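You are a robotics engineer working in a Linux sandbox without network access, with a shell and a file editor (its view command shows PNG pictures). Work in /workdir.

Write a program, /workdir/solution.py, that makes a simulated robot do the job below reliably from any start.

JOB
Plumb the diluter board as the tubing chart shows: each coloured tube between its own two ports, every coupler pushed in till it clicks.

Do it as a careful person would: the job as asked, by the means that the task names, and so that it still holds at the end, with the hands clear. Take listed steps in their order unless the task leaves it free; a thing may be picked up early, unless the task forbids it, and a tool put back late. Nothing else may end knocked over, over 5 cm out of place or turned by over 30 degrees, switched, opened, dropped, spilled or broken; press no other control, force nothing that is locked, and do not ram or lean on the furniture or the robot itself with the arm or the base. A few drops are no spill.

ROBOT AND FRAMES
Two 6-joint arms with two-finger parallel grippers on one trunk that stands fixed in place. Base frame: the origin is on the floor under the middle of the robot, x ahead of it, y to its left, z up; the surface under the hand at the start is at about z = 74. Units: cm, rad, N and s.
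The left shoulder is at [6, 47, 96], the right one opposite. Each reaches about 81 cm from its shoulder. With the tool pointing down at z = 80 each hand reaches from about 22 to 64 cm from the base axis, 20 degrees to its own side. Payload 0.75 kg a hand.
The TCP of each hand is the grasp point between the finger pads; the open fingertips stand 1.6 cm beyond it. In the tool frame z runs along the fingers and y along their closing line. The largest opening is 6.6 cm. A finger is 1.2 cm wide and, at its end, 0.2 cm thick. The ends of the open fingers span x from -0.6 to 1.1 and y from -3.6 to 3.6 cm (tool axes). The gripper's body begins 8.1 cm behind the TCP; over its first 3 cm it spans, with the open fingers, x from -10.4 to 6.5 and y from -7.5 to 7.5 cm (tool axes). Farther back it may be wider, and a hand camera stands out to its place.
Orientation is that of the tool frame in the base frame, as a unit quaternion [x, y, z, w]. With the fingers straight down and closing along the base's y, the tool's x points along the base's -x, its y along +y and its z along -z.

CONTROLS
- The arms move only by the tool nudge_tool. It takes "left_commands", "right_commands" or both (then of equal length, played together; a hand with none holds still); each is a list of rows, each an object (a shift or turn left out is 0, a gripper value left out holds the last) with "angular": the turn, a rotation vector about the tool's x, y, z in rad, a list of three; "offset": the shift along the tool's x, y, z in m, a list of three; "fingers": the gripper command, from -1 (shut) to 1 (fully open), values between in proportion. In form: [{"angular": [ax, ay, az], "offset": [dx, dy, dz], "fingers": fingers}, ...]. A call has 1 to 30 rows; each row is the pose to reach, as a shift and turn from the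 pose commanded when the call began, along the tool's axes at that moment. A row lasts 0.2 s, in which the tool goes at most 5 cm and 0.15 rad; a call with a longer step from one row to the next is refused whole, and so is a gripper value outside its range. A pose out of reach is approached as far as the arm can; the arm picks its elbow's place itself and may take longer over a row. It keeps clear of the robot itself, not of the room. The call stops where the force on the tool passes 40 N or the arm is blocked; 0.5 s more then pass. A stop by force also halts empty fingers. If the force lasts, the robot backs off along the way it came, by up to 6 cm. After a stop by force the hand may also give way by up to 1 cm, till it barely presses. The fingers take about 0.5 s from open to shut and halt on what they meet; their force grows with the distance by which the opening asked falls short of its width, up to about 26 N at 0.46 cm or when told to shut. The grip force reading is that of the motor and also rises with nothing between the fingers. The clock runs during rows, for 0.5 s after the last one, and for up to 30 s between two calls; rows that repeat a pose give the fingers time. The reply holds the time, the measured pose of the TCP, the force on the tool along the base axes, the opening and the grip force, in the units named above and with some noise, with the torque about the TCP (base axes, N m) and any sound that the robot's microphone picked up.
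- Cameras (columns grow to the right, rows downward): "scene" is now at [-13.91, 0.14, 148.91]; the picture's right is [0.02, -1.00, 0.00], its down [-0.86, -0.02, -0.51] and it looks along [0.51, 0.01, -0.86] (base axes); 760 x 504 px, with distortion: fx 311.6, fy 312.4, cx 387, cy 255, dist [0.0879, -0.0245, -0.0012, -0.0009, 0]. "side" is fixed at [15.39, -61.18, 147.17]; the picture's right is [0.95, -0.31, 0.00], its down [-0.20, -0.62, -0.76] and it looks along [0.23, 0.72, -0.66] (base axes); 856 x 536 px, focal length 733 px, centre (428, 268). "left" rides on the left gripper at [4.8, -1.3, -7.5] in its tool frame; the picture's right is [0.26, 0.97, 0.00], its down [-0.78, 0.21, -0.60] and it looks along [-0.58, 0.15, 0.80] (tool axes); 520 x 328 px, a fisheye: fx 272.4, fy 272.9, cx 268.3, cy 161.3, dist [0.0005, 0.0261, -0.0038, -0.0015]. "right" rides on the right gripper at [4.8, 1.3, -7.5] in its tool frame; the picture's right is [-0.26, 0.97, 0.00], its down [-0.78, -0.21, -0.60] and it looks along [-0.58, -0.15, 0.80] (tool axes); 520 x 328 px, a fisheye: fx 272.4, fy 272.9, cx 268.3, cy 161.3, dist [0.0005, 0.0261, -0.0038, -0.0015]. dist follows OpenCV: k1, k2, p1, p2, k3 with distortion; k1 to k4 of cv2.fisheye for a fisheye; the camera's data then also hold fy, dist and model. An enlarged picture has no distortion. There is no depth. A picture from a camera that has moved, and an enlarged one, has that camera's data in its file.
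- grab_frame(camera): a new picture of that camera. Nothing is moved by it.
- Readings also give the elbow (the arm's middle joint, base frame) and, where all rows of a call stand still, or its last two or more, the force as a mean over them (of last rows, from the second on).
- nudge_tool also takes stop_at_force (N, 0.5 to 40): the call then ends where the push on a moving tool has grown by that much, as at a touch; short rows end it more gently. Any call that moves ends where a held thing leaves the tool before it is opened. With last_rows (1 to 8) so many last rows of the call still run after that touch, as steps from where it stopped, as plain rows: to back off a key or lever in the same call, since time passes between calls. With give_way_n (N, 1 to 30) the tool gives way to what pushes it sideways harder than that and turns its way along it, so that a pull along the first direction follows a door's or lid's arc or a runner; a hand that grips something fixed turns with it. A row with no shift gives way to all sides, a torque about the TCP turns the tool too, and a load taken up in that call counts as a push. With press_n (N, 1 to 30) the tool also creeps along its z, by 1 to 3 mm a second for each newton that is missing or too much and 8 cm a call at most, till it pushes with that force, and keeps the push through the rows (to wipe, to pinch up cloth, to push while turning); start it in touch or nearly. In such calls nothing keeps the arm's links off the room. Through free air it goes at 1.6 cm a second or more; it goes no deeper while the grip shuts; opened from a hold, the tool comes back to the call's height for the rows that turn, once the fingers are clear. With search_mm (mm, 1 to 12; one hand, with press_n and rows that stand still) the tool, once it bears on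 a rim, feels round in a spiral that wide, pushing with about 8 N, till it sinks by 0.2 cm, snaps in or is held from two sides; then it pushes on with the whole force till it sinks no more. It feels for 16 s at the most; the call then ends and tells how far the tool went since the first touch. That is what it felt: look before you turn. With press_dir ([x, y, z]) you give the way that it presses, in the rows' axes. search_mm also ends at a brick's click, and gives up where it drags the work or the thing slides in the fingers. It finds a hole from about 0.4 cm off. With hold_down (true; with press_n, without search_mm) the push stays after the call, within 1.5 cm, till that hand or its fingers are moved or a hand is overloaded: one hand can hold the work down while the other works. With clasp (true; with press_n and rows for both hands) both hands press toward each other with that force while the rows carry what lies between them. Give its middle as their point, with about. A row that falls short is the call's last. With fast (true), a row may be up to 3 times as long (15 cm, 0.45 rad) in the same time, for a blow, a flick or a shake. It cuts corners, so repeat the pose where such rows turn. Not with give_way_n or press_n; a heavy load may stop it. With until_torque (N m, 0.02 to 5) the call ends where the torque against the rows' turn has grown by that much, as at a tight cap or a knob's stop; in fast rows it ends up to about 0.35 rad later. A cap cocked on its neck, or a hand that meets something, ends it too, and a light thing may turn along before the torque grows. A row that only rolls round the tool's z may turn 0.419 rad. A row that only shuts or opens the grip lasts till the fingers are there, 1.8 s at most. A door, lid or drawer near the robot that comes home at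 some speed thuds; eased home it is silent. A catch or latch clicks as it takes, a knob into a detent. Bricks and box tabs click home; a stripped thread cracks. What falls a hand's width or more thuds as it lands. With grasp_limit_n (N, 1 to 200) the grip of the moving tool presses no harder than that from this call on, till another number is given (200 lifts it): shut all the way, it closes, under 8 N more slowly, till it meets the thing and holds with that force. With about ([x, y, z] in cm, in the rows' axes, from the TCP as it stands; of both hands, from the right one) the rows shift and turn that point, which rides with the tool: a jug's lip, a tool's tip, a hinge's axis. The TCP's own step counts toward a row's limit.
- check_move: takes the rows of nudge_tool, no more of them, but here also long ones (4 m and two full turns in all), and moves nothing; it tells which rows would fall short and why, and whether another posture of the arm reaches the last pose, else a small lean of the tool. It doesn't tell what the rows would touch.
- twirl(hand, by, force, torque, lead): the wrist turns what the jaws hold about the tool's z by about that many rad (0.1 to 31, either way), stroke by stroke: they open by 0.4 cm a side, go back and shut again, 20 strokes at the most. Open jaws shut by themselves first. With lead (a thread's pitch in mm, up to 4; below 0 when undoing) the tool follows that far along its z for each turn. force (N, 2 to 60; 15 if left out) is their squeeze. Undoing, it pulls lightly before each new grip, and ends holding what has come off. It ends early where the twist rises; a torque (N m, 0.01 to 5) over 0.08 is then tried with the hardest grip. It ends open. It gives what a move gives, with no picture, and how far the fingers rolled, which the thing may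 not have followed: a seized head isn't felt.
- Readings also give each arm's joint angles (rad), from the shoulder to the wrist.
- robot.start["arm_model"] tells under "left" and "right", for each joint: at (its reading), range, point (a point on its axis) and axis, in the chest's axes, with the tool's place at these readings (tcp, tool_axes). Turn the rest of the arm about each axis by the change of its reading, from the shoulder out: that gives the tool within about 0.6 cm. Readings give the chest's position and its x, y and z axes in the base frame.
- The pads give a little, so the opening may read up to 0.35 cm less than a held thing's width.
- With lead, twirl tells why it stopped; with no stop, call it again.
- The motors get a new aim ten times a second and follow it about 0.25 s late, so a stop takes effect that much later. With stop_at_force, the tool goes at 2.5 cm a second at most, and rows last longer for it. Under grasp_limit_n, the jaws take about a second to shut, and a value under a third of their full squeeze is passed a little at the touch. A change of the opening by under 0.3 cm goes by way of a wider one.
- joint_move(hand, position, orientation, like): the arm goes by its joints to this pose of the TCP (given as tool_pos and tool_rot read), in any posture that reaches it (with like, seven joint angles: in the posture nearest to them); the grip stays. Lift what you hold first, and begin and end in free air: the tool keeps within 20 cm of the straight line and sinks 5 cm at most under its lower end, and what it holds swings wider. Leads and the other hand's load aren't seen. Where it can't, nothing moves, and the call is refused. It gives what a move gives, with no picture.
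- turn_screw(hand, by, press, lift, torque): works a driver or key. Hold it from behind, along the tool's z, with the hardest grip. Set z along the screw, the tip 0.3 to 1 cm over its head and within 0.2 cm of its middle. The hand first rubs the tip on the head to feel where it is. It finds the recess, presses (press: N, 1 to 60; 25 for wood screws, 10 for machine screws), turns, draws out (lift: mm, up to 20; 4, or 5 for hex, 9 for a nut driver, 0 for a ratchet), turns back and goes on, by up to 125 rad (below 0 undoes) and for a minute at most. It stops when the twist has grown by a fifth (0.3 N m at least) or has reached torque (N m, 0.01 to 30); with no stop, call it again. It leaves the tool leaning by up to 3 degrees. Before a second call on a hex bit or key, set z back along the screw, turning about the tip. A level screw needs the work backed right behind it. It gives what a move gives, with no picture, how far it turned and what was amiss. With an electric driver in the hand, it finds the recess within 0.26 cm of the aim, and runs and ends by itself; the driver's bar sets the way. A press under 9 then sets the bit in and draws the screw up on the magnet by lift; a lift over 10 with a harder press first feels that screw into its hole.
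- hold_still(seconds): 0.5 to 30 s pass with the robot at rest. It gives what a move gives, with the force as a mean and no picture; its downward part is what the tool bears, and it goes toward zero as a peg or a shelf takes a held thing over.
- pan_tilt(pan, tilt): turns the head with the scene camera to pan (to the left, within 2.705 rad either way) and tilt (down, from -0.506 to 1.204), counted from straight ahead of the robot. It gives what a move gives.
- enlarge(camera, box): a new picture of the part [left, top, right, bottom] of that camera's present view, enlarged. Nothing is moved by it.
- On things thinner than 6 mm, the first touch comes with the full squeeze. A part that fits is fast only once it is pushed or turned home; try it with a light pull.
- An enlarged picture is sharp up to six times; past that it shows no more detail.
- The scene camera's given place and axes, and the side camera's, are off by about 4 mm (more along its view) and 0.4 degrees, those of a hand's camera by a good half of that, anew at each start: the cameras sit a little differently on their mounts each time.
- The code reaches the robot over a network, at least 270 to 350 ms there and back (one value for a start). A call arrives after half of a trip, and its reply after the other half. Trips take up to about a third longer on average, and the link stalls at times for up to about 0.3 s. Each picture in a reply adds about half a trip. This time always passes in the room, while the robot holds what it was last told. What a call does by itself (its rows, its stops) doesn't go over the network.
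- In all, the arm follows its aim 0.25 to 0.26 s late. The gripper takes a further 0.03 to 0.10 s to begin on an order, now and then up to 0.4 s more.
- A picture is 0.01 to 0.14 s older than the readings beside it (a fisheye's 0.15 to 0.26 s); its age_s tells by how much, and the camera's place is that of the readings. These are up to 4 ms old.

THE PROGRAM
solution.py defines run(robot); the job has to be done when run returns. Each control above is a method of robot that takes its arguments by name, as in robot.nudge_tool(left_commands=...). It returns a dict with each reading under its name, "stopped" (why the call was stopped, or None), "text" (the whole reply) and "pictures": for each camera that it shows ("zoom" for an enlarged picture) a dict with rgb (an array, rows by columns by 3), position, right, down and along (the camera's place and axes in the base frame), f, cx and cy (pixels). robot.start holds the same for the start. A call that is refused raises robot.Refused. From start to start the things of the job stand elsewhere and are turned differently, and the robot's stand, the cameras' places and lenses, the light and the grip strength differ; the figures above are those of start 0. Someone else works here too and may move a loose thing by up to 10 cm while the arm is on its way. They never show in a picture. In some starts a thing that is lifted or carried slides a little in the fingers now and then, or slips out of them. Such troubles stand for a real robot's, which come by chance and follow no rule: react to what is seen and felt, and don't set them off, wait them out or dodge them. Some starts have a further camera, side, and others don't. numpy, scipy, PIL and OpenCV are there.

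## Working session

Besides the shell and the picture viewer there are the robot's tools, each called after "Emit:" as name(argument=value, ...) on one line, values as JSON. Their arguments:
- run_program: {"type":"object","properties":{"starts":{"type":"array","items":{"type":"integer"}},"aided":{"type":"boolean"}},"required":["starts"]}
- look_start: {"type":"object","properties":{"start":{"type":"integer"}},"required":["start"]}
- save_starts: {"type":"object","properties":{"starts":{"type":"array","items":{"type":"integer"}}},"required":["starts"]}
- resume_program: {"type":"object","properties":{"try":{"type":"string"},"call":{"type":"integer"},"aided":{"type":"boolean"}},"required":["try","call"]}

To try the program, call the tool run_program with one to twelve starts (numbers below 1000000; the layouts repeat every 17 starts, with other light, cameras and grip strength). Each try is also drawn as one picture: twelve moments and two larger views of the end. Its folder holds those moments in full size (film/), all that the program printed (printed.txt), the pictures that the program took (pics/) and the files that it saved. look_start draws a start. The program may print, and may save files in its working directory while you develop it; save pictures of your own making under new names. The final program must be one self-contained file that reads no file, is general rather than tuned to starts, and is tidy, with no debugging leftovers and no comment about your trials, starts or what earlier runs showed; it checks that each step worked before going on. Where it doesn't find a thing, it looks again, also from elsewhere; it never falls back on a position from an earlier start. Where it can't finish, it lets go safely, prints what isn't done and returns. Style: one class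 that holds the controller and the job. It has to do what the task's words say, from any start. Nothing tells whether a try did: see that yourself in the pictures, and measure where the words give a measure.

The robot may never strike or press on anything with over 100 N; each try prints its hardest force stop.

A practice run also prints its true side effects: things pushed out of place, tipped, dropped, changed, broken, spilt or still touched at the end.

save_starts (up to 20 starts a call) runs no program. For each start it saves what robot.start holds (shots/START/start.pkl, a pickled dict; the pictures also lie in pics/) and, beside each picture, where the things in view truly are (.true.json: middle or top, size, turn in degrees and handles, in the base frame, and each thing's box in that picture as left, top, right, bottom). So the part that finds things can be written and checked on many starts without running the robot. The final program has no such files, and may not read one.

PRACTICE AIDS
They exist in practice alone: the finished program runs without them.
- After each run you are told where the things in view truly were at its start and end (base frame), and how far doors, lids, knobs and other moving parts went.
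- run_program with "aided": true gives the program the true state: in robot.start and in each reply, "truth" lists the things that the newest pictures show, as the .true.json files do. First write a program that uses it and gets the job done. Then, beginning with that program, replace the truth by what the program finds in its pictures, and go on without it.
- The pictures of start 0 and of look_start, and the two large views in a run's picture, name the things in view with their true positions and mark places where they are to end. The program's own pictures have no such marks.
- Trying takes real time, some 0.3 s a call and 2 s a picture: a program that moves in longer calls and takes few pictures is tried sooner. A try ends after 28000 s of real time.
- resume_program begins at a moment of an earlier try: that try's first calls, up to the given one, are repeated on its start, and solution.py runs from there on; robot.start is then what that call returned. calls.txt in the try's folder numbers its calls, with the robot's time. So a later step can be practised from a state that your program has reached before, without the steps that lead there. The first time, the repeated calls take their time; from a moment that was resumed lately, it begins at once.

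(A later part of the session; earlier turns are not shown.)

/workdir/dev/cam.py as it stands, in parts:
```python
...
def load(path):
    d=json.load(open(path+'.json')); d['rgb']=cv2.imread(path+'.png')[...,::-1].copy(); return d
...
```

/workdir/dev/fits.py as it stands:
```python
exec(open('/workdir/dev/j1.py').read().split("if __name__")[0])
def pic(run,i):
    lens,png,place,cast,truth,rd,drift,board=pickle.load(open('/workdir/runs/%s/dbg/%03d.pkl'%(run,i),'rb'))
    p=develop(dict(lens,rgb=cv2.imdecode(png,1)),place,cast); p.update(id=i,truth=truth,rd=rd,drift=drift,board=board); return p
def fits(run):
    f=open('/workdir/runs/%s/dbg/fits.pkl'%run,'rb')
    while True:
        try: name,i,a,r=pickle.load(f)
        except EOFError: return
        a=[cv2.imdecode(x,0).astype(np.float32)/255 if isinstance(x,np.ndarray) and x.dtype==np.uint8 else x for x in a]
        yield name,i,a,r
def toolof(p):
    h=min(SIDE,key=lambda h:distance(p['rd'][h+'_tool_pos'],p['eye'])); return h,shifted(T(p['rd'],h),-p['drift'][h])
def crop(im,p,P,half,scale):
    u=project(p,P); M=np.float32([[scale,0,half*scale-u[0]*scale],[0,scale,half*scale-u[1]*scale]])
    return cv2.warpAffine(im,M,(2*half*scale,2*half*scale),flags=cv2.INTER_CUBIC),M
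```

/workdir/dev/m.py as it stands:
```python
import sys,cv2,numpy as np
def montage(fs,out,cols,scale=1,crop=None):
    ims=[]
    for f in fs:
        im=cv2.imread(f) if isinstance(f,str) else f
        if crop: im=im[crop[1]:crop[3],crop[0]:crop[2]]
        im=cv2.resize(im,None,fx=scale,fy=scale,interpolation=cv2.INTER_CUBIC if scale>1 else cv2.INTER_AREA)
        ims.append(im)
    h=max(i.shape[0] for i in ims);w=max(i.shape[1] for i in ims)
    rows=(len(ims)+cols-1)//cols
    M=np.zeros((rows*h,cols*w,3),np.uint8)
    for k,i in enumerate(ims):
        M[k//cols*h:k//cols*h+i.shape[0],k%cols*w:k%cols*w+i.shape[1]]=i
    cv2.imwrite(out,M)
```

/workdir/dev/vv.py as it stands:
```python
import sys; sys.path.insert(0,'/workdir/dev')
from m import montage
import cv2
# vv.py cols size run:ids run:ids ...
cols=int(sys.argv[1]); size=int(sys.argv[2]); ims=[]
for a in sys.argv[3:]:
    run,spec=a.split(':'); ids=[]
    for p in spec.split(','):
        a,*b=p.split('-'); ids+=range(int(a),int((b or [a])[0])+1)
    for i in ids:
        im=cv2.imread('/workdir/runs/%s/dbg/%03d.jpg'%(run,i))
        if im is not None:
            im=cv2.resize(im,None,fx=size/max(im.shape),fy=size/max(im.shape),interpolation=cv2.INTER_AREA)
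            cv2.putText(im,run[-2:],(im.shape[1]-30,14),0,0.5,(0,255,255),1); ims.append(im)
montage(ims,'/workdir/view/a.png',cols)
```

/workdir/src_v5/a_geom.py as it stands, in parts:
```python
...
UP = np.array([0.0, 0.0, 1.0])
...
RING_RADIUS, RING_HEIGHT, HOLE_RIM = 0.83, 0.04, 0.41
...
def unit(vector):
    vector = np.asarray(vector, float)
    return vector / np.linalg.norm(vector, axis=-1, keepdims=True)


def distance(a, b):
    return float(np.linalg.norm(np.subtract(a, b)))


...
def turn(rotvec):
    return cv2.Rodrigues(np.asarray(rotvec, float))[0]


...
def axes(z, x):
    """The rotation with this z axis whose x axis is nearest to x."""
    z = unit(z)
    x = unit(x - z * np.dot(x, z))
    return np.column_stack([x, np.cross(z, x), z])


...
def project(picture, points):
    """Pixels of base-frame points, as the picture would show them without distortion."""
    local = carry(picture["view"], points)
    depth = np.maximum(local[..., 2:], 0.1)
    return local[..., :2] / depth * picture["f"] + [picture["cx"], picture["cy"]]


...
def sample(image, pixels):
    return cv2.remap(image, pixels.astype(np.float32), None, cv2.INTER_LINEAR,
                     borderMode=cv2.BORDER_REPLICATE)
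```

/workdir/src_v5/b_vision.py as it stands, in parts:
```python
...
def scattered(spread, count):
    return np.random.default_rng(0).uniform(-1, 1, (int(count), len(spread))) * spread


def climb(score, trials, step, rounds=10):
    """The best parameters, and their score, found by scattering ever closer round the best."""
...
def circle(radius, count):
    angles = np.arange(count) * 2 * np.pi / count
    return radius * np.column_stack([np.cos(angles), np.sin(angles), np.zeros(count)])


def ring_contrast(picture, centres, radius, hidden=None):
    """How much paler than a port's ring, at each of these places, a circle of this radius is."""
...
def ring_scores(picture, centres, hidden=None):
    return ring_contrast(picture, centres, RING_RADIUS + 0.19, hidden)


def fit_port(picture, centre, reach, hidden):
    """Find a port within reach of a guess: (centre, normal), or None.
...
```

View /workdir/view/a.png

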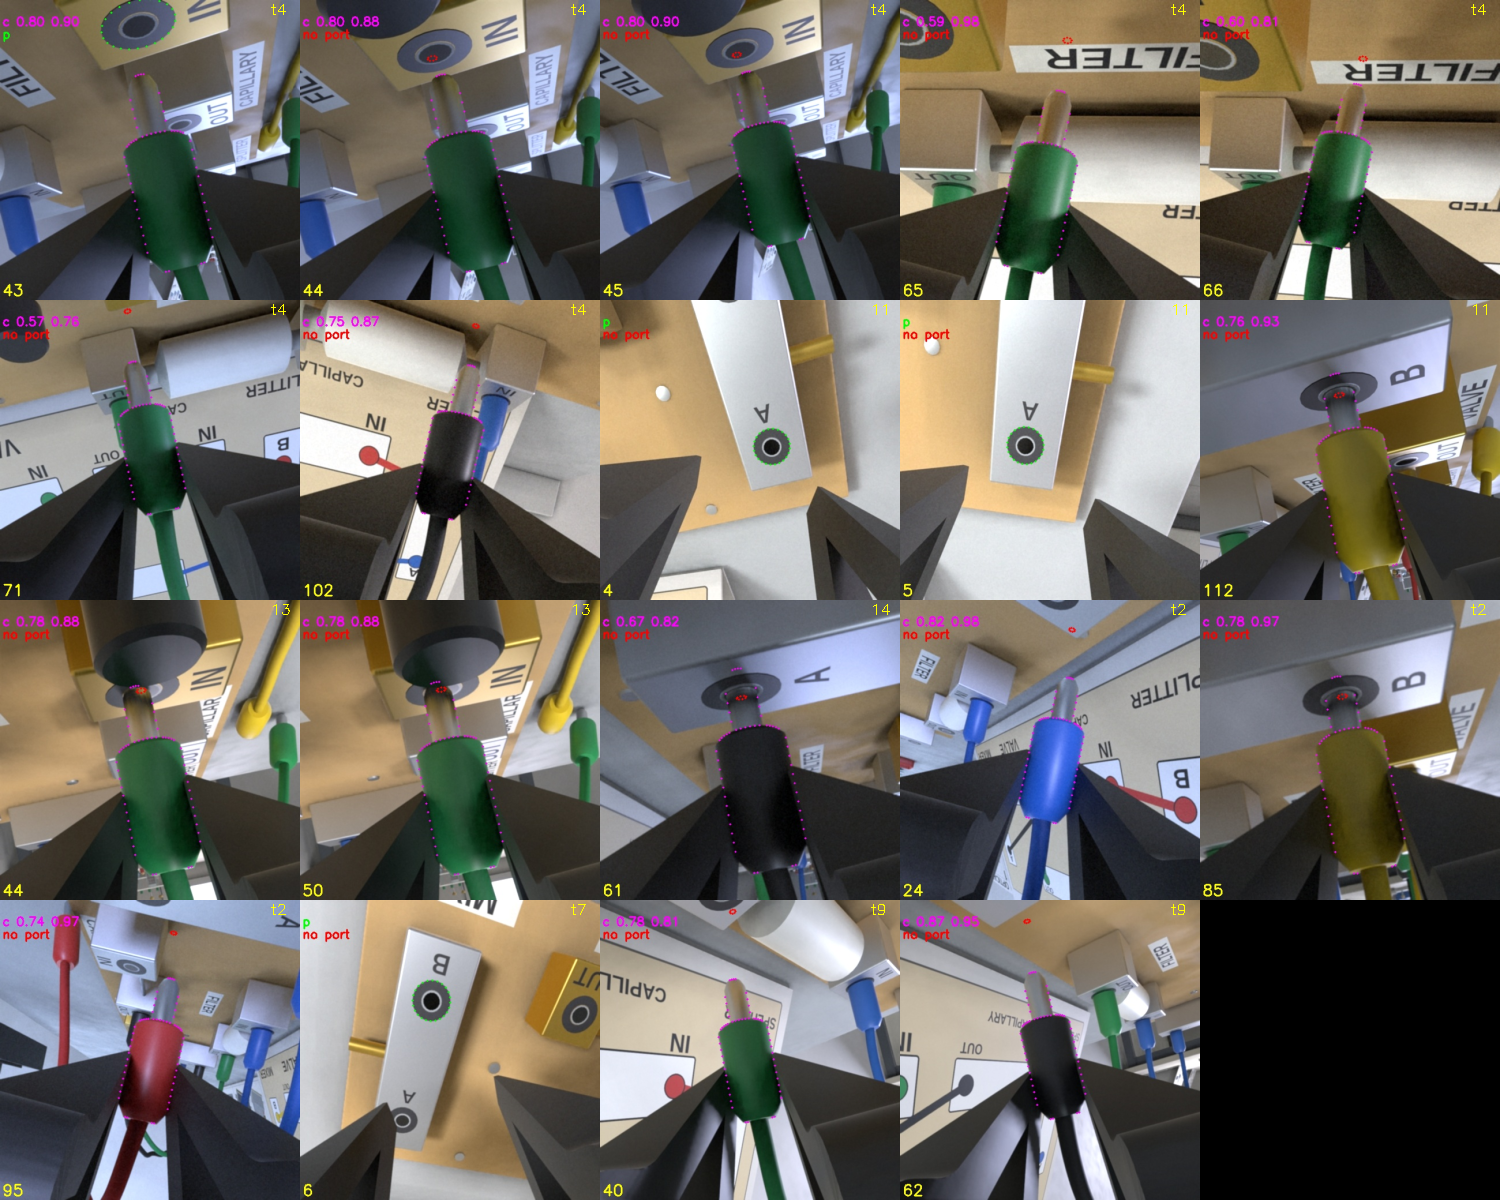

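```bash
cd /workdir && python dev/s.py 019_start4 505 540 | cut -c1-190 | head -50; cat > dev/f1.py <<'E'
exec(open('/workdir/dev/fits.py').read())
run=sys.argv[1]; ids=list(map(int,sys.argv[2].split(',')))
_fe=fit_edges
def fit_edges(*a):
    r=_fe(*a); print('   edges',r[0].round(2),round(r[1],2)); global last; last=r; return r
for name,i,a,r in fits(run):
    if name=='port' and i in ids:
        p=pic(run,i); print(i,a[0],a[1]); rr=fit_port(p,*a)
        f=a[0]+axes(a[0]-p['eye'],UP)@last[0][:3]
        print('  ',rr,ring_scores(p,a[0][None],a[2]),ring_contrast(p,a[0][None],HOLE_RIM,a[2]))
        if rr: print('  at fit',ring_scores(p,rr[0][None],a[2]),ring_contrast(p,rr[0][None],HOLE_RIM,a[2]))
E
python dev/f1.py 019_start4 42,43,44,45,62,63,64; python dev/vv.py 4 380 019_start4:62-65
```

```text
===== 019_start4
509.6 #202 drive l 28 to [42.29 9.79 83.12] err [0.08 0.12 -0.07] dq (-1, 2, -2, -4, 3, -3) w 5.04 F (-6, 6, 0) 
509.6 #203 fit_coupler pic61 green at [41.61 8.80 76.04] d [-0.61 -1.03 0.56] ax [-0.61 0.37 -0.70] deg 0.67 m 0.95 0.84
509.6 #203 < approach (PLAN 3.5 l a52 -8,9>valve in h-20, ([41.61 8.80 76.04], [-0.61 0.37 -0.70])) 
509.6 #203 > pick left green PLAN 3.5 l a52 -8,9>valve in h-20 ([41.61 8.80 76.04], [-0.61 0.37 -0.70])
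513.9 #204 drive l 8 to [41.96 8.58 79.89] err [0.29 0.03 0.07] dq (-4, -1, 0, -2, -8, -4) w 2.74 F (-1, 2, 2) 
513.9 #205 fit_coupler pic62 green at [41.50 8.95 76.03] d [-0.11 0.16 -0.01] ax [-0.59 0.36 -0.73] deg 2.22 m 0.90 0.88
517.0 #206 drive l 7 to [41.94 8.69 77.71] err [-0.16 0.07 0.03] dq (2, -2, 3, -2, 5, 4) w 2.74 F (-6, 6, 2) 
519.1 #207 drive l 6 to [41.94 8.69 77.71] err [-0.02 0.02 0.04] dq (1, 1, -3, -2, 6, -1) w 2.74 F (-3, 6, 1) 
519.1 #208 fit_coupler pic63 green at [41.41 9.14 76.03] d [-0.09 0.18 0.00] ax [-0.62 0.37 -0.70] deg 2.48 m 0.95 0.89
521.1 #209 grip l 0 -> 1.33 32.90
521.1 #209 < pick True 
521.1 #209 > deliver left green [58.05 -1.34 94.95]
525.2 #210 drive l 16 to [43.44 -1.89 84.52] err [-0.17 0.11 0.29] dq (0, -12, 10, 8, -3, 0) w 1.33 F (-2, 5, 2) 
525.2 #210 > plug left green valve in
525.2 #210 > find_port left green valve in
525.2 #211 fit_coupler pic64 green at [43.92 -2.04 83.14] d [-0.02 0.01 0.05] ax [-0.02 -0.01 -1.00] deg 0.90 m 0.66 0.93
525.2 #211 fit_port pic64 d [1.74 2.27 -2.36] n [0.05 -0.13 0.99]
525.2 #211 SIGHT tip-port(fwd,left,up) [-3.23 -2.39 5.28] tilt [4.47 -6.61] held [0.95 -0.00 1.54] a55.2 y-0.3 
525.2 #211 < find_port ([47.55 -0.49 75.74], [0.05 -0.13 0.99]) 
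525.2 #211 > line_up left green valve in [47.55 -0.49 75.74] [0.05 -0.13 0.99]
528.9 #212 drive l 10 to [47.09 -0.90 80.72] err [0.01 0.09 0.08] dq (-2, -6, 8, 0, -7, 0) w 1.33 F (-2, 3, 2) 
528.9 #213 fit_coupler pic65 green at [47.69 -0.83 79.10] d [-0.02 0.01 0.01] ax [-0.04 0.13 -0.99] deg 0.28 m 0.59 0.98
528.9 #213 fit_port pic65 NONE
528.9 #213 SIGHT held [0.95 0.00 1.52] a54.9 y-0.1 
531.7 #214 drive l 6 to [47.09 -0.83 80.12] err [-0.05 -0.05 0.08] dq (1, -2, 1, 0, 0, 4) w 1.33 F (0, -1, 2) 
533.8 #215 drive l 6 to [47.09 -0.83 80.12] err [-0.13 -0.13 -0.07] dq (4, 5, -9, 10, 10, -9) w 1.33 F (-2, 2, 2) 
535.8 #216 drive l 6 to [47.09 -0.83 80.12] err [0.02 0.06 -0.09] dq (-1, 1, 2, -4, -1, 2) w 1.33 F (-2, 4, 2) 
537.9 #217 drive l 6 to [47.09 -0.83 80.12] err [0.15 -0.04 0.11] dq (-2, 1, -4, 0, -1, 0) w 1.33 F (0, -2, 2) 
537.9 #218 fit_coupler pic66 green at [47.79 -0.88 78.53] d [-0.03 0.01 -0.00] ax [-0.08 0.14 -0.99] deg 2.17 m 0.60 0.81
537.9 #218 fit_port pic66 NONE
537.9 #218 SIGHT held [0.97 -0.01 1.50] a57.1 y-0.3 
537.9 #218 < line_up None 
537.9 #218 < plug False 
537.9 #218 < deliver False 
537.9 #218 > put_down left green [58.05 -1.34 94.95]
42 [45.81 -2.75 78.1 ] 3.0
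   edges [-0.64 -0.4  -0.39 -0.03 -0.05] 1.0
   (array([45.33, -3.38, 77.79]), array([-0.05,  0.03,  1.  ])) [-0.07] [0.1]
  at fit [0.5] [0.28]
43 [45.33 -3.38 77.79] 0.6
   edges [ 0.01 -0.15 -0.02 -0.03 -0.05] 1.0
   (array([45.18, -3.37, 77.8 ]), array([-0.05,  0.03,  1.  ])) [0.67] [-0.21]
  at fit [0.69] [0.29]
44 [45.18 -3.37 77.8 ] 0.6
   edges [-0.08 -0.08  0.02 -0.04 -0.05] 1.0
   edges [-0.3   0.22 -0.15  0.02  0.07] 0.2
   edges [-0.08 -0.08  0.02 -0.04 -0.05] 1.0
   edges [-0.08 -0.08  0.02 -0.04 -0.05] 1.0
   None [0.41] [-0.25]
45 [45.18 -3.37 77.8 ] 1.6
   edges [-0.08 -0.1   0.01 -0.04 -0.05] 1.0
   edges [ 0.91 -0.92 -1.51 -0.01  0.03] 0.37
   edges [-0.79  0.52 -2.93 -0.03 -0.07] 0.91
   edges [ 1.01 -1.08 -0.74 -0.01  0.01] 0.43
   None [0.5] [-0.22]
64 [45.81 -2.75 78.1 ] 3.0
   edges [ 2.12  0.92  0.57 -0.02  0.01] 0.47
   edges [-1.36 -2.61  2.24  0.13  0.05] 0.61
   (array([47.55, -0.49, 75.74]), array([ 0.05, -0.13,  0.99])) [0.02] [-0.1]
  at fit [0.49] [0.26]
```

View /workdir/view/a.png

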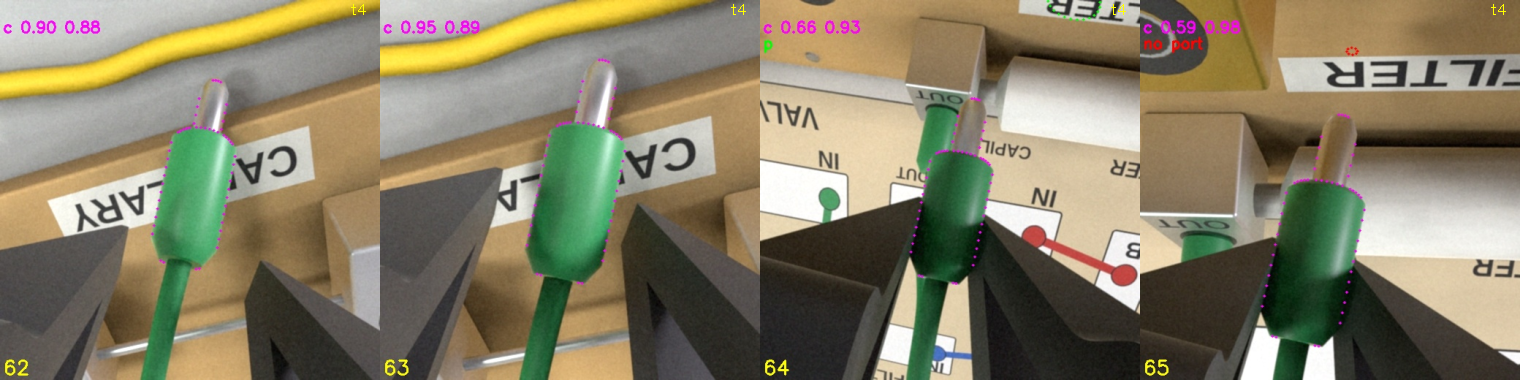

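```bash
cd /workdir && cat > dev/f2.py <<'E'
exec(open('/workdir/dev/fits.py').read())
import glob
from multiprocessing import Pool
def cands(picture, centre, reach, hidden):
    frame = axes(centre - picture["eye"], UP)
    spread = np.array([0.7, 1, 1]) * reach
    rim, ray = circle(1, 64), frame[:, 2]
    wall = RING_HEIGHT * (rim @ ray < 0)[:, None]
    def score(trials):
        centres = centre + trials @ frame.T
        return (ring_scores(picture, centres, hidden) + 0.4 * ring_contrast(picture, centres, HOLE_RIM, hidden) - 0.03 * ((trials / spread) ** 2).sum(axis=1))
    def outline(parameters):
        tilt = turn([*parameters[3:], 0])
        return (centre + frame @ parameters[:3] + (RING_RADIUS * rim - wall * UP) @ tilt.T, unit(np.cross(ray, np.cross(UP, rim) @ tilt.T)))
    trials = scattered(spread, 600 + 2500 * reach ** 2); out=[]
    for _ in range(4):
        rough, _ = climb(score, trials, np.array([0.06, 0.1, 0.5]))
        fine, on_edge = fit_edges(picture, outline, [*rough, 0, 0], [0.2, 0.2, 1.0, 0.06, 0.06], 0.1 * picture["f"] / distance(centre, picture["eye"]), hidden)
        found = centre + frame @ fine[:3]
        px=project(picture,outline(fine)[0]); h,w=picture['shade'].shape
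        inview=((px>2)&(px<[w-3,h-3])).all(1); vis=(inview&(sample(hidden,px[None])[0]<0.5)).mean()
        out.append((found,on_edge,ring_scores(picture, found[None], hidden)[0],ring_contrast(picture, found[None], HOLE_RIM, hidden)[0],inview.mean(),vis,np.hypot(*fine[3:])))
        trials = trials[np.linalg.norm(trials[:, :2] - rough[:2], axis=1) > 0.4 * min(reach, 2)]
    return out
def one(run):
    rows=[]
    for name,i,a,r in fits(run):
        if name=='port': rows.append((run,i,a[0],a[1],r,cands(pic(run,i),*a)))
    return rows
runs=[r.split('/')[-1] for p in sys.argv[1].split(',') for r in glob.glob('/workdir/runs/%s_*'%p)]
with Pool(2) as P: rows=sum(P.map(one,runs),[])
pickle.dump(rows,open('/workdir/dev/ports.pkl','wb')); print(len(rows))
E
time OMP_NUM_THREADS=1 python dev/f2.py 016,019
```

```text
890
real	1m15.526s
user	2m19.682s
sys	0m5.491s
```

```bash
cd /workdir && cat > dev/f3.py <<'E'
import pickle,numpy as np
import matplotlib; matplotlib.use('Agg'); import matplotlib.pyplot as plt
rows=pickle.load(open('/workdir/dev/ports.pkl','rb'))
T=[];F=[]
for k,(run,i,g,reach,r,cs) in enumerate(rows):
    ref=g
    if reach==3.0:
        nxt=[x for x in rows[k+1:k+6] if x[0]==run and x[3]<3 and x[4] and x[1]<=i+5 and np.linalg.norm(x[2]-g)<5]
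        if not nxt: continue
        ref=nxt[0][4][0]
    first=True
    for j,c in enumerate(cs):
        d=np.linalg.norm(c[0]-ref)
        rec=(run,i,j,reach,round(d,2),*np.round(c[1:],2))
        if d<(0.9 if reach==3 else 0.55):
            if first: T.append(rec)
            first=False
        elif d>1.2: F.append(rec)
print(len(T),len(F))
key=lambda r:r[5]+r[6]+r[7]
print('TRUE lowest'); [print(*r) for r in sorted(T,key=key)[:45]]
print('FALSE highest'); [print(*r) for r in sorted([f for f in F if f[5]>0.55],key=key)[::-1][:40]]
E
python - <<'E'
s=open('/workdir/dev/f3.py').read().replace("import matplotlib; matplotlib.use('Agg'); import matplotlib.pyplot as plt\n","")
exec(s)
E
```

```text
849 560
TRUE lowest
016_start7 189 0 0.8 0.2 0.0 -0.01 0.01 0.0 0.0 0.0
016_start7 197 0 0.8 0.47 0.0 -0.0 0.02 0.0 0.0 0.0
019_start11 5 0 0.6 0.0 0.0 0.12 0.0 0.0 0.0 0.0
016_start7 165 0 0.8 0.2 0.0 0.1 0.03 0.0 0.0 0.0
016_start7 173 0 0.8 0.32 0.0 0.09 0.04 0.0 0.0 0.0
019_start7 64 2 0.6 0.32 0.19 0.08 -0.1 1.0 1.0 0.07
019_start11 4 0 0.6 0.49 0.23 0.24 -0.29 0.09 0.09 0.0
016_start7 142 2 1.6 0.31 0.41 0.19 0.11 1.0 1.0 0.01
019_start7 6 1 0.6 0.19 0.0 0.53 0.29 0.0 0.0 0.0
016_start7 174 2 0.6 0.53 0.74 0.67 -0.12 0.3 0.3 0.03
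019_start13 50 0 0.5 0.07 0.61 0.58 0.15 1.0 0.84 0.08
016_start7 166 0 0.6 0.24 0.82 0.54 0.05 0.33 0.33 0.04
019_start13 44 0 0.5 0.08 0.63 0.63 0.17 1.0 0.84 0.08
019_start13 54 0 0.5 0.07 0.66 0.62 0.31 1.0 0.83 0.08
019_start13 40 0 0.5 0.06 0.66 0.59 0.36 1.0 0.83 0.08
019_start13 61 0 0.5 0.12 0.62 0.71 0.28 1.0 0.78 0.08
019_start9 40 0 3.0 0.14 0.82 0.67 0.19 0.33 0.33 0.02
019_start13 74 0 3.0 0.36 0.9 0.54 0.26 0.36 0.36 0.04
019_start4 42 0 3.0 0.15 1.0 0.5 0.28 0.59 0.59 0.06
019_start4 45 0 1.6 0.13 1.0 0.65 0.17 1.0 1.0 0.06
019_start4 44 0 0.6 0.12 1.0 0.64 0.19 1.0 1.0 0.06
019_start14 61 0 0.5 0.09 1.0 0.84 0.12 1.0 0.72 0.05
019_start13 93 0 0.5 0.1 1.0 0.67 0.31 1.0 0.7 0.1
019_start4 43 0 0.6 0.15 1.0 0.69 0.29 0.84 0.84 0.06
019_start13 59 0 0.6 0.04 0.88 0.56 0.56 1.0 1.0 0.08
016_start3 84 0 0.5 0.04 1.0 0.85 0.16 1.0 0.77 0.02
016_start8 112 0 3.0 0.15 1.0 0.74 0.3 1.0 0.77 0.03
019_start13 49 0 0.6 0.04 0.88 0.59 0.57 1.0 1.0 0.08
019_start4 161 0 0.5 0.09 1.0 0.88 0.16 1.0 0.77 0.06
019_start16 94 0 0.5 0.08 1.0 0.69 0.39 1.0 0.72 0.02
019_start4 153 0 0.5 0.06 1.0 0.92 0.17 1.0 0.83 0.06
019_start4 103 0 3.0 0.64 1.0 0.6 0.5 0.44 0.44 0.03
019_start2 85 0 0.5 0.03 1.0 0.96 0.15 1.0 0.77 0.02
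019_start16 50 0 0.5 0.05 1.0 0.9 0.21 1.0 0.81 0.02
016_start7 190 0 0.6 0.09 1.0 0.62 0.49 0.5 0.5 0.05
016_start8 158 0 0.5 0.04 1.0 0.91 0.21 1.0 0.7 0.01
019_start14 83 0 0.5 0.1 1.0 0.86 0.26 1.0 0.7 0.06
019_start13 53 0 0.6 0.06 0.94 0.6 0.58 1.0 1.0 0.08
019_start13 92 0 0.6 0.01 1.0 0.75 0.37 1.0 1.0 0.1
019_start11 112 0 0.5 0.03 1.0 0.93 0.19 1.0 0.77 0.02
019_start13 91 0 0.6 0.07 1.0 0.75 0.38 1.0 1.0 0.09
019_start4 167 0 3.0 0.09 1.0 0.58 0.56 0.48 0.48 0.01
016_start5 73 0 0.5 0.05 1.0 0.88 0.27 1.0 0.78 0.02
016_start7 183 0 0.6 0.17 1.0 0.6 0.55 0.55 0.55 0.05
019_start13 38 0 0.6 0.04 0.97 0.61 0.58 1.0 1.0 0.08
FALSE highest
016_start7 6 3 0.6 1.64 1.0 0.94 0.94 1.0 1.0 0.06
016_start7 6 2 0.6 1.64 1.0 0.94 0.94 1.0 1.0 0.06
016_start7 6 1 0.6 1.64 1.0 0.94 0.94 1.0 1.0 0.06
016_start7 6 0 0.6 1.64 1.0 0.94 0.94 1.0 1.0 0.06
019_start7 6 3 0.6 2.03 1.0 0.94 0.93 1.0 1.0 0.06
019_start7 6 2 0.6 2.03 1.0 0.94 0.93 1.0 1.0 0.06
019_start7 6 1 0.6 2.03 1.0 0.94 0.93 1.0 1.0 0.06
019_start7 6 0 0.6 2.03 1.0 0.94 0.93 1.0 1.0 0.06
016_start0 69 2 3.0 3.9 0.64 0.82 0.12 1.0 1.0 0.09
016_start3 89 1 3.0 4.1 0.73 0.7 0.14 1.0 1.0 0.01
016_start12 61 1 3.0 2.0 0.62 0.59 0.35 1.0 0.47 0.11
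016_start0 69 1 3.0 3.98 0.58 0.77 0.18 1.0 1.0 0.16
019_start14 88 1 3.0 3.9 0.97 0.7 -0.15 0.55 0.55 0.09
019_start2 64 1 3.0 5.33 0.59 0.57 0.36 1.0 1.0 0.03
016_start3 89 3 3.0 5.44 0.67 0.55 0.27 1.0 1.0 0.19
016_start8 120 2 3.0 3.89 0.59 0.81 0.08 1.0 1.0 0.1
016_start0 69 3 3.0 5.55 0.75 0.48 0.24 0.69 0.69 0.19
019_start14 88 2 3.0 3.46 0.78 0.66 0.02 0.72 0.72 0.1
019_start15 72 1 3.0 3.79 0.79 0.35 0.26 0.52 0.52 0.25
016_start5 78 1 3.0 5.74 0.64 0.46 0.27 1.0 1.0 0.2
016_start3 35 3 3.0 2.1 0.71 0.64 0.02 1.0 0.7 0.21
016_start7 214 1 3.0 4.31 0.59 0.53 0.24 1.0 0.5 0.17
019_start2 74 2 3.0 4.82 0.73 0.43 0.2 1.0 1.0 0.16
016_start0 48 1 3.0 6.35 0.67 0.39 0.29 1.0 1.0 0.02
016_start0 11 1 3.0 2.11 0.66 0.65 0.04 1.0 0.59 0.15
016_start8 11 1 3.0 2.69 0.67 0.63 0.02 1.0 0.52 0.18
016_start3 35 1 3.0 2.33 0.68 0.72 -0.08 1.0 0.61 0.18
019_start4 45 2 1.6 3.08 0.91 0.51 -0.11 0.52 0.52 0.08
016_start0 11 2 3.0 1.94 0.67 0.54 0.09 1.0 0.83 0.11
016_start3 65 3 3.0 6.42 0.67 0.36 0.27 1.0 1.0 0.05
016_start5 59 1 3.0 1.66 0.74 0.38 0.16 1.0 0.42 0.03
019_start14 12 2 3.0 1.54 0.61 0.54 0.11 1.0 1.0 0.09
019_start13 154 2 3.0 3.93 0.59 0.43 0.2 1.0 0.53 0.07
019_start4 143 1 3.0 2.68 0.58 0.67 -0.04 1.0 0.52 0.06
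019_start15 63 2 3.0 1.8 0.71 0.33 0.15 1.0 0.45 0.12
019_start16 29 1 3.0 4.06 0.56 0.32 0.29 1.0 1.0 0.13
019_start11 41 1 3.0 2.96 0.69 0.63 -0.15 1.0 1.0 0.18
019_start15 38 1 3.0 2.15 0.67 0.86 -0.36 1.0 0.8 0.15
019_start14 29 1 3.0 2.03 0.62 0.83 -0.28 1.0 0.81 0.19
016_start12 30 1 3.0 2.85 0.72 0.62 -0.17 1.0 0.56 0.14
```

```bash
cd /workdir && python dev/s.py 019_start13 255 385 'SIGHT|push|line_up|!!' | cut -c1-170 | head -70; python dev/s.py 019_start4 1135 1225 'SIGHT|push|> line_up|!!' | cut -c1-170 | head -60
```

```text
===== 019_start13
256.6 #112 SIGHT tip-port(fwd,left,up) [-2.62 -1.62 3.43] tilt [-2.00 0.39] held [0.57 0.01 1.79] a52.5 y1.0 
256.6 #112 > line_up right green valve in [44.51 -12.93 76.94] [-0.01 0.08 1.00]
259.8 #114 SIGHT tip-port(fwd,left,up) [-0.37 -0.17 0.98] tilt [-1.14 -0.22] held [0.58 0.01 1.78] a53.5 y1.2 
268.5 #119 SIGHT tip-port(fwd,left,up) [-0.04 0.08 0.70] tilt [0.08 -0.63] held [0.58 0.01 1.77] a53.6 y0.9 
277.4 #124 SIGHT tip-port(fwd,left,up) [0.12 -0.02 0.50] tilt [0.19 -0.17] held [0.58 -0.00 1.78] a53.5 y0.6 
280.0 #126 SIGHT tip-port(fwd,left,up) [-0.04 -0.00 0.56] tilt [-0.08 -0.05] held [0.58 -0.00 1.78] a53.5 y0.6 
280.0 #126 < line_up ([44.24 -12.61 77.09], [-0.01 0.08 1.00]) 
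283.2 #127 push r 8 to [44.41 -13.46 80.29] err [0.24 0.15 0.33] dq (-1, -2, -5, 9, 2, 0) w 1.27 F (-3, -2, 7) 
283.2 #128 SIGHT tip-port(fwd,left,up) [0.09 -0.32 -0.14] tilt [1.54 -0.47] held [0.57 -0.01 1.81] a52.4 y0.4 
285.4 #129 push r 4 to [44.65 -13.28 80.92] err [0.45 0.15 0.67] dq (-2, -5, -15, -3, 7, -1) w 1.27 F (0, 2, -5) 
286.6 #131 SIGHT tip-port(fwd,left,up) [-0.06 -0.97 0.93] tilt [0.71 -1.42] held [0.58 -0.00 1.78] a53.7 y0.6 
286.6 #131 > line_up right green valve in [44.22 -12.65 77.04] [-0.01 0.08 1.00]
289.3 #133 SIGHT tip-port(fwd,left,up) [-0.17 -0.02 1.05] tilt [-0.10 -0.08] held [0.58 -0.00 1.77] a53.7 y0.5 
291.9 #135 SIGHT tip-port(fwd,left,up) [0.03 -0.03 0.63] tilt [-0.02 0.04] held [0.59 -0.00 1.77] a53.8 y0.5 
291.9 #135 < line_up ([44.25 -12.65 77.07], [-0.01 0.08 1.00]) 
295.0 #136 push r 8 to [44.43 -13.42 80.26] err [0.09 0.17 0.29] dq (1, -2, -7, 0, 5, 9) w 1.27 F (-4, -1, 6) 
295.0 #137 SIGHT held [0.55 -0.01 1.83] a51.3 y0.1 
297.4 #138 push r 4 to [44.52 -13.22 80.85] err [0.16 0.24 0.78] dq (2, -12, -5, 0, 6, -8) w 1.27 F (1, 0, -4) 
298.4 #140 SIGHT tip-port(fwd,left,up) [0.27 -0.40 0.86] tilt [0.58 -1.08] held [0.58 -0.00 1.78] a53.7 y0.4 
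298.4 #140 > line_up right green valve in [44.24 -12.63 77.09] [-0.01 0.08 1.00]
301.0 #142 SIGHT tip-port(fwd,left,up) [0.14 -0.04 1.34] tilt [-0.03 -0.22] held [0.58 -0.00 1.78] a53.7 y0.4 
309.7 #147 SIGHT tip-port(fwd,left,up) [0.07 -0.23 0.68] tilt [-0.24 -0.26] held [0.59 -0.00 1.77] a53.7 y0.3 
318.4 #152 SIGHT tip-port(fwd,left,up) [-0.03 -0.17 0.61] tilt [-0.25 -0.29] held [0.59 -0.00 1.76] a54.1 y0.2 
327.2 #157 SIGHT tip-port(fwd,left,up) [-0.03 0.03 0.54] tilt [0.55 -0.08] held [0.58 -0.01 1.78] a53.7 y0.2 
327.2 #157 < line_up ([44.23 -12.63 77.06], [-0.01 0.08 1.00]) 
330.2 #158 push r 8 to [44.38 -13.50 80.26] err [0.10 0.10 0.35] dq (0, -5, 0, 8, 1, -1) w 1.27 F (-3, -1, 6) 
330.2 #159 SIGHT held [0.59 -0.01 1.76] a53.8 y0.2 
332.7 #160 push r 4 to [44.48 -13.38 80.90] err [0.43 0.22 0.94] dq (0, -12, -14, -4, 7, 8) w 1.27 F (0, 1, -4) 
333.7 #162 SIGHT tip-port(fwd,left,up) [0.10 -0.58 1.05] tilt [1.04 -1.02] held [0.58 -0.01 1.78] a53.8 y0.2 
333.7 #162 > line_up right green valve in [44.22 -12.64 77.10] [-0.00 0.08 1.00]
336.3 #164 SIGHT tip-port(fwd,left,up) [0.09 0.19 1.25] tilt [-0.07 0.29] held [0.59 -0.01 1.77] a53.8 y0.1 
341.1 #167 SIGHT tip-port(fwd,left,up) [-0.05 -0.01 0.51] tilt [-0.05 0.18] held [0.59 -0.01 1.77] a53.7 y0.2 
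341.1 #167 < line_up ([44.25 -12.62 77.10], [-0.01 0.08 1.00]) 
344.1 #168 push r 8 to [44.44 -13.47 80.30] err [0.18 0.15 0.31] dq (-1, 0, -8, 4, 7, 9) w 1.27 F (-7, -3, 9) 
344.1 #169 SIGHT tip-port(fwd,left,up) [0.03 -0.25 -0.14] tilt [0.80 0.14] held [0.58 -0.01 1.77] a53.4 y0.1 
346.4 #170 push r 4 to [44.62 -13.29 80.91] err [0.43 0.04 0.95] dq (-5, -12, -13, -6, 13, 2) w 1.27 F (0, 0, -3) 
347.4 #172 SIGHT tip-port(fwd,left,up) [-0.12 -0.72 1.23] tilt [0.63 -0.91] held [0.58 -0.01 1.78] a53.9 y0.2 
347.4 #172 > line_up right green valve in [44.26 -12.71 77.06] [-0.01 0.08 1.00]
350.0 #174 SIGHT tip-port(fwd,left,up) [-0.10 0.02 1.09] tilt [-0.13 -0.13] held [0.59 -0.01 1.77] a53.8 y0.1 
352.6 #176 SIGHT tip-port(fwd,left,up) [-0.08 -0.06 0.63] tilt [-0.42 0.02] held [0.60 -0.01 1.75] a54.5 y0.2 
359.4 #180 SIGHT tip-port(fwd,left,up) [0.08 -0.06 0.69] tilt [0.60 -0.07] held [0.59 -0.01 1.77] a53.9 y0.1 
368.0 #185 SIGHT tip-port(fwd,left,up) [-0.12 0.05 0.53] tilt [0.19 0.00] held [0.59 -0.01 1.77] a53.9 y-0.0 
372.6 #188 SIGHT tip-port(fwd,left,up) [0.02 0.01 0.57] tilt [-0.15 0.15] held [0.59 -0.01 1.77] a53.8 y0.0 
372.6 #188 < line_up ([44.26 -12.64 77.06], [-0.01 0.08 1.00]) 
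375.6 #189 push r 8 to [44.42 -13.42 80.26] err [-0.06 0.21 0.07] dq (3, 1, -2, 7, 2, -5) w 1.27 F (0, 0, 2) 
375.6 #190 SIGHT tip-port(fwd,left,up) [0.17 -0.02 -0.41] tilt [0.56 0.10] held [0.58 -0.01 1.78] a53.4 y0.1 
375.6 #190 > push_home right [44.19 -12.55 77.06] [-0.01 0.08 1.00]
378.6 #191 !! None heard: snap
378.6 #191 push r 8 to [44.37 -13.27 79.55] err [-0.02 0.05 -0.36] dq (-2, 10, 5, 26, -3, -11) w 1.27 F (3, 4, 16) 
378.6 #191 < push_home None 
379.9 #192 push r 2 to [44.36 -13.23 79.18] err [-0.01 0.01 0.02] dq (-1, 0, 1, 4, 1, -3) w 1.27 F (-3, -3, 6) 
===== 019_start4
1136.5 #482 SIGHT tip-port(fwd,left,up) [-1.65 -0.60 2.80] tilt [1.32 2.38] held [0.60 0.00 1.63] a52.4 y-0.1 
1136.5 #482 > line_up right yellow mixer B [46.64 -18.55 77.52] [-0.05 0.04 1.00]
1139.5 #484 SIGHT tip-port(fwd,left,up) [-0.21 -0.15 0.98] tilt [-0.79 -0.16] held [0.61 0.01 1.62] a53.1 y-0.3 
1148.3 #489 SIGHT tip-port(fwd,left,up) [0.02 -0.14 0.66] tilt [0.70 -0.06] held [0.60 0.01 1.63] a52.3 y-0.4 
1157.1 #494 SIGHT tip-port(fwd,left,up) [0.10 -0.07 0.62] tilt [0.00 -0.08] held [0.60 0.00 1.64] a52.3 y-0.4 
1166.0 #499 SIGHT tip-port(fwd,left,up) [-0.05 0.13 0.59] tilt [0.17 0.08] held [0.60 0.00 1.64] a52.2 y-0.5 
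1168.7 #501 SIGHT tip-port(fwd,left,up) [-0.06 -0.01 0.58] tilt [-0.34 -0.15] held [0.60 0.00 1.64] a52.3 y-0.4 
1171.7 #502 push r 8 to [46.49 -19.29 80.77] err [0.29 0.07 0.34] dq (-2, -1, -8, 6, 6, 5) w 1.27 F (-6, -3, 10) 
1171.7 #503 SIGHT tip-port(fwd,left,up) [0.00 -0.36 -0.11] tilt [0.62 -0.09] held [0.60 0.00 1.64] a51.9 y-0.4 
1174.0 #504 push r 4 to [46.77 -19.21 81.41] err [0.40 0.28 0.80] dq (2, -8, -16, -4, 7, 4) w 1.27 F (3, 1, -5) 
1175.0 #506 SIGHT tip-port(fwd,left,up) [0.21 -0.90 1.11] tilt [0.34 -0.54] held [0.61 0.00 1.62] a52.4 y0.2 
1175.0 #506 > line_up right yellow mixer B [46.47 -18.48 77.65] [-0.05 0.04 1.00]
1177.7 #508 SIGHT tip-port(fwd,left,up) [0.24 -0.15 1.24] tilt [-0.77 -0.56] held [0.57 -0.01 1.77] a53.3 y-0.2 
1180.4 #510 SIGHT tip-port(fwd,left,up) [-0.00 -0.01 0.58] tilt [0.30 -0.05] held [0.57 -0.01 1.76] a53.2 y-0.3 
1183.5 #511 push r 8 to [46.47 -19.43 80.76] err [0.16 0.08 0.29] dq (-1, -2, -3, 7, 4, -2) w 1.27 F (-2, -1, 9) 
1183.5 #512 SIGHT held [0.58 -0.01 1.75] a54.0 y-0.1 
1185.8 #513 push r 4 to [46.62 -19.34 81.35] err [0.13 -0.00 0.48] dq (-1, -7, -6, -7, 8, -5) w 1.27 F (1, 0, -4) 
1186.8 #515 SIGHT tip-port(fwd,left,up) [-0.15 -0.23 0.68] tilt [0.53 -1.15] held [0.57 -0.01 1.77] a53.3 y-0.3 
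1186.8 #515 > line_up right yellow mixer B [46.45 -18.45 77.62] [-0.05 0.04 1.00]
1189.5 #517 SIGHT tip-port(fwd,left,up) [-0.03 -0.05 1.13] tilt [-0.25 0.05] held [0.57 -0.01 1.76] a53.4 y-0.1 
1194.2 #520 SIGHT tip-port(fwd,left,up) [-0.04 -0.02 0.63] tilt [0.07 -0.24] held [0.57 -0.01 1.77] a53.3 y-0.2 
1197.3 #521 push r 8 to [46.50 -19.43 80.79] err [0.28 0.09 0.26] dq (-2, 1, -8, 7, 4, 5) w 1.27 F (-6, -3, 9) 
1197.3 #522 SIGHT tip-port(fwd,left,up) [0.05 -0.35 -0.17] tilt [1.11 -0.30] held [0.57 -0.01 1.77] a52.8 y-0.3 
1199.6 #523 push r 4 to [46.76 -19.32 81.35] err [0.34 0.11 0.70] dq (1, -10, -11, -7, 4, 6) w 1.27 F (0, 0, -4) 
1200.6 #525 SIGHT tip-port(fwd,left,up) [-0.00 -0.71 0.75] tilt [0.23 -0.83] held [0.57 -0.01 1.78] a53.3 y-0.2 
1200.6 #525 > line_up right yellow mixer B [46.46 -18.48 77.63] [-0.05 0.04 1.00]
1205.4 #528 SIGHT tip-port(fwd,left,up) [-0.17 0.11 1.25] tilt [-0.29 0.54] held [0.57 -0.01 1.76] a53.5 y0.1 
1210.1 #531 SIGHT tip-port(fwd,left,up) [0.03 -0.07 0.63] tilt [0.60 -0.40] held [0.57 -0.01 1.76] a53.4 y-0.2 
1213.2 #532 push r 8 to [46.52 -19.43 80.77] err [-0.10 0.20 -0.05] dq (5, 2, -2, 0, 0, 8) w 1.27 F (-3, -2, 4) 
1213.2 #533 SIGHT held [0.55 -0.01 1.80] a52.1 y-0.6 
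1213.2 #533 > push_home right [46.43 -18.49 77.62] [-0.05 0.04 1.00]
1216.5 #534 !! None heard: snap
1216.5 #534 push r 8 to [46.45 -19.25 80.06] err [0.01 -0.01 -0.43] dq (-2, 12, 0, 13, -1, -1) w 1.27 F (3, 2, 17) 
1216.5 #534 < push_home None 
1217.7 #535 push r 2 to [46.45 -19.26 79.63] err [-0.01 0.02 0.04] dq (0, 0, 0, 0, 1, 6) w 1.27 F (-10, -4, 6) 
```

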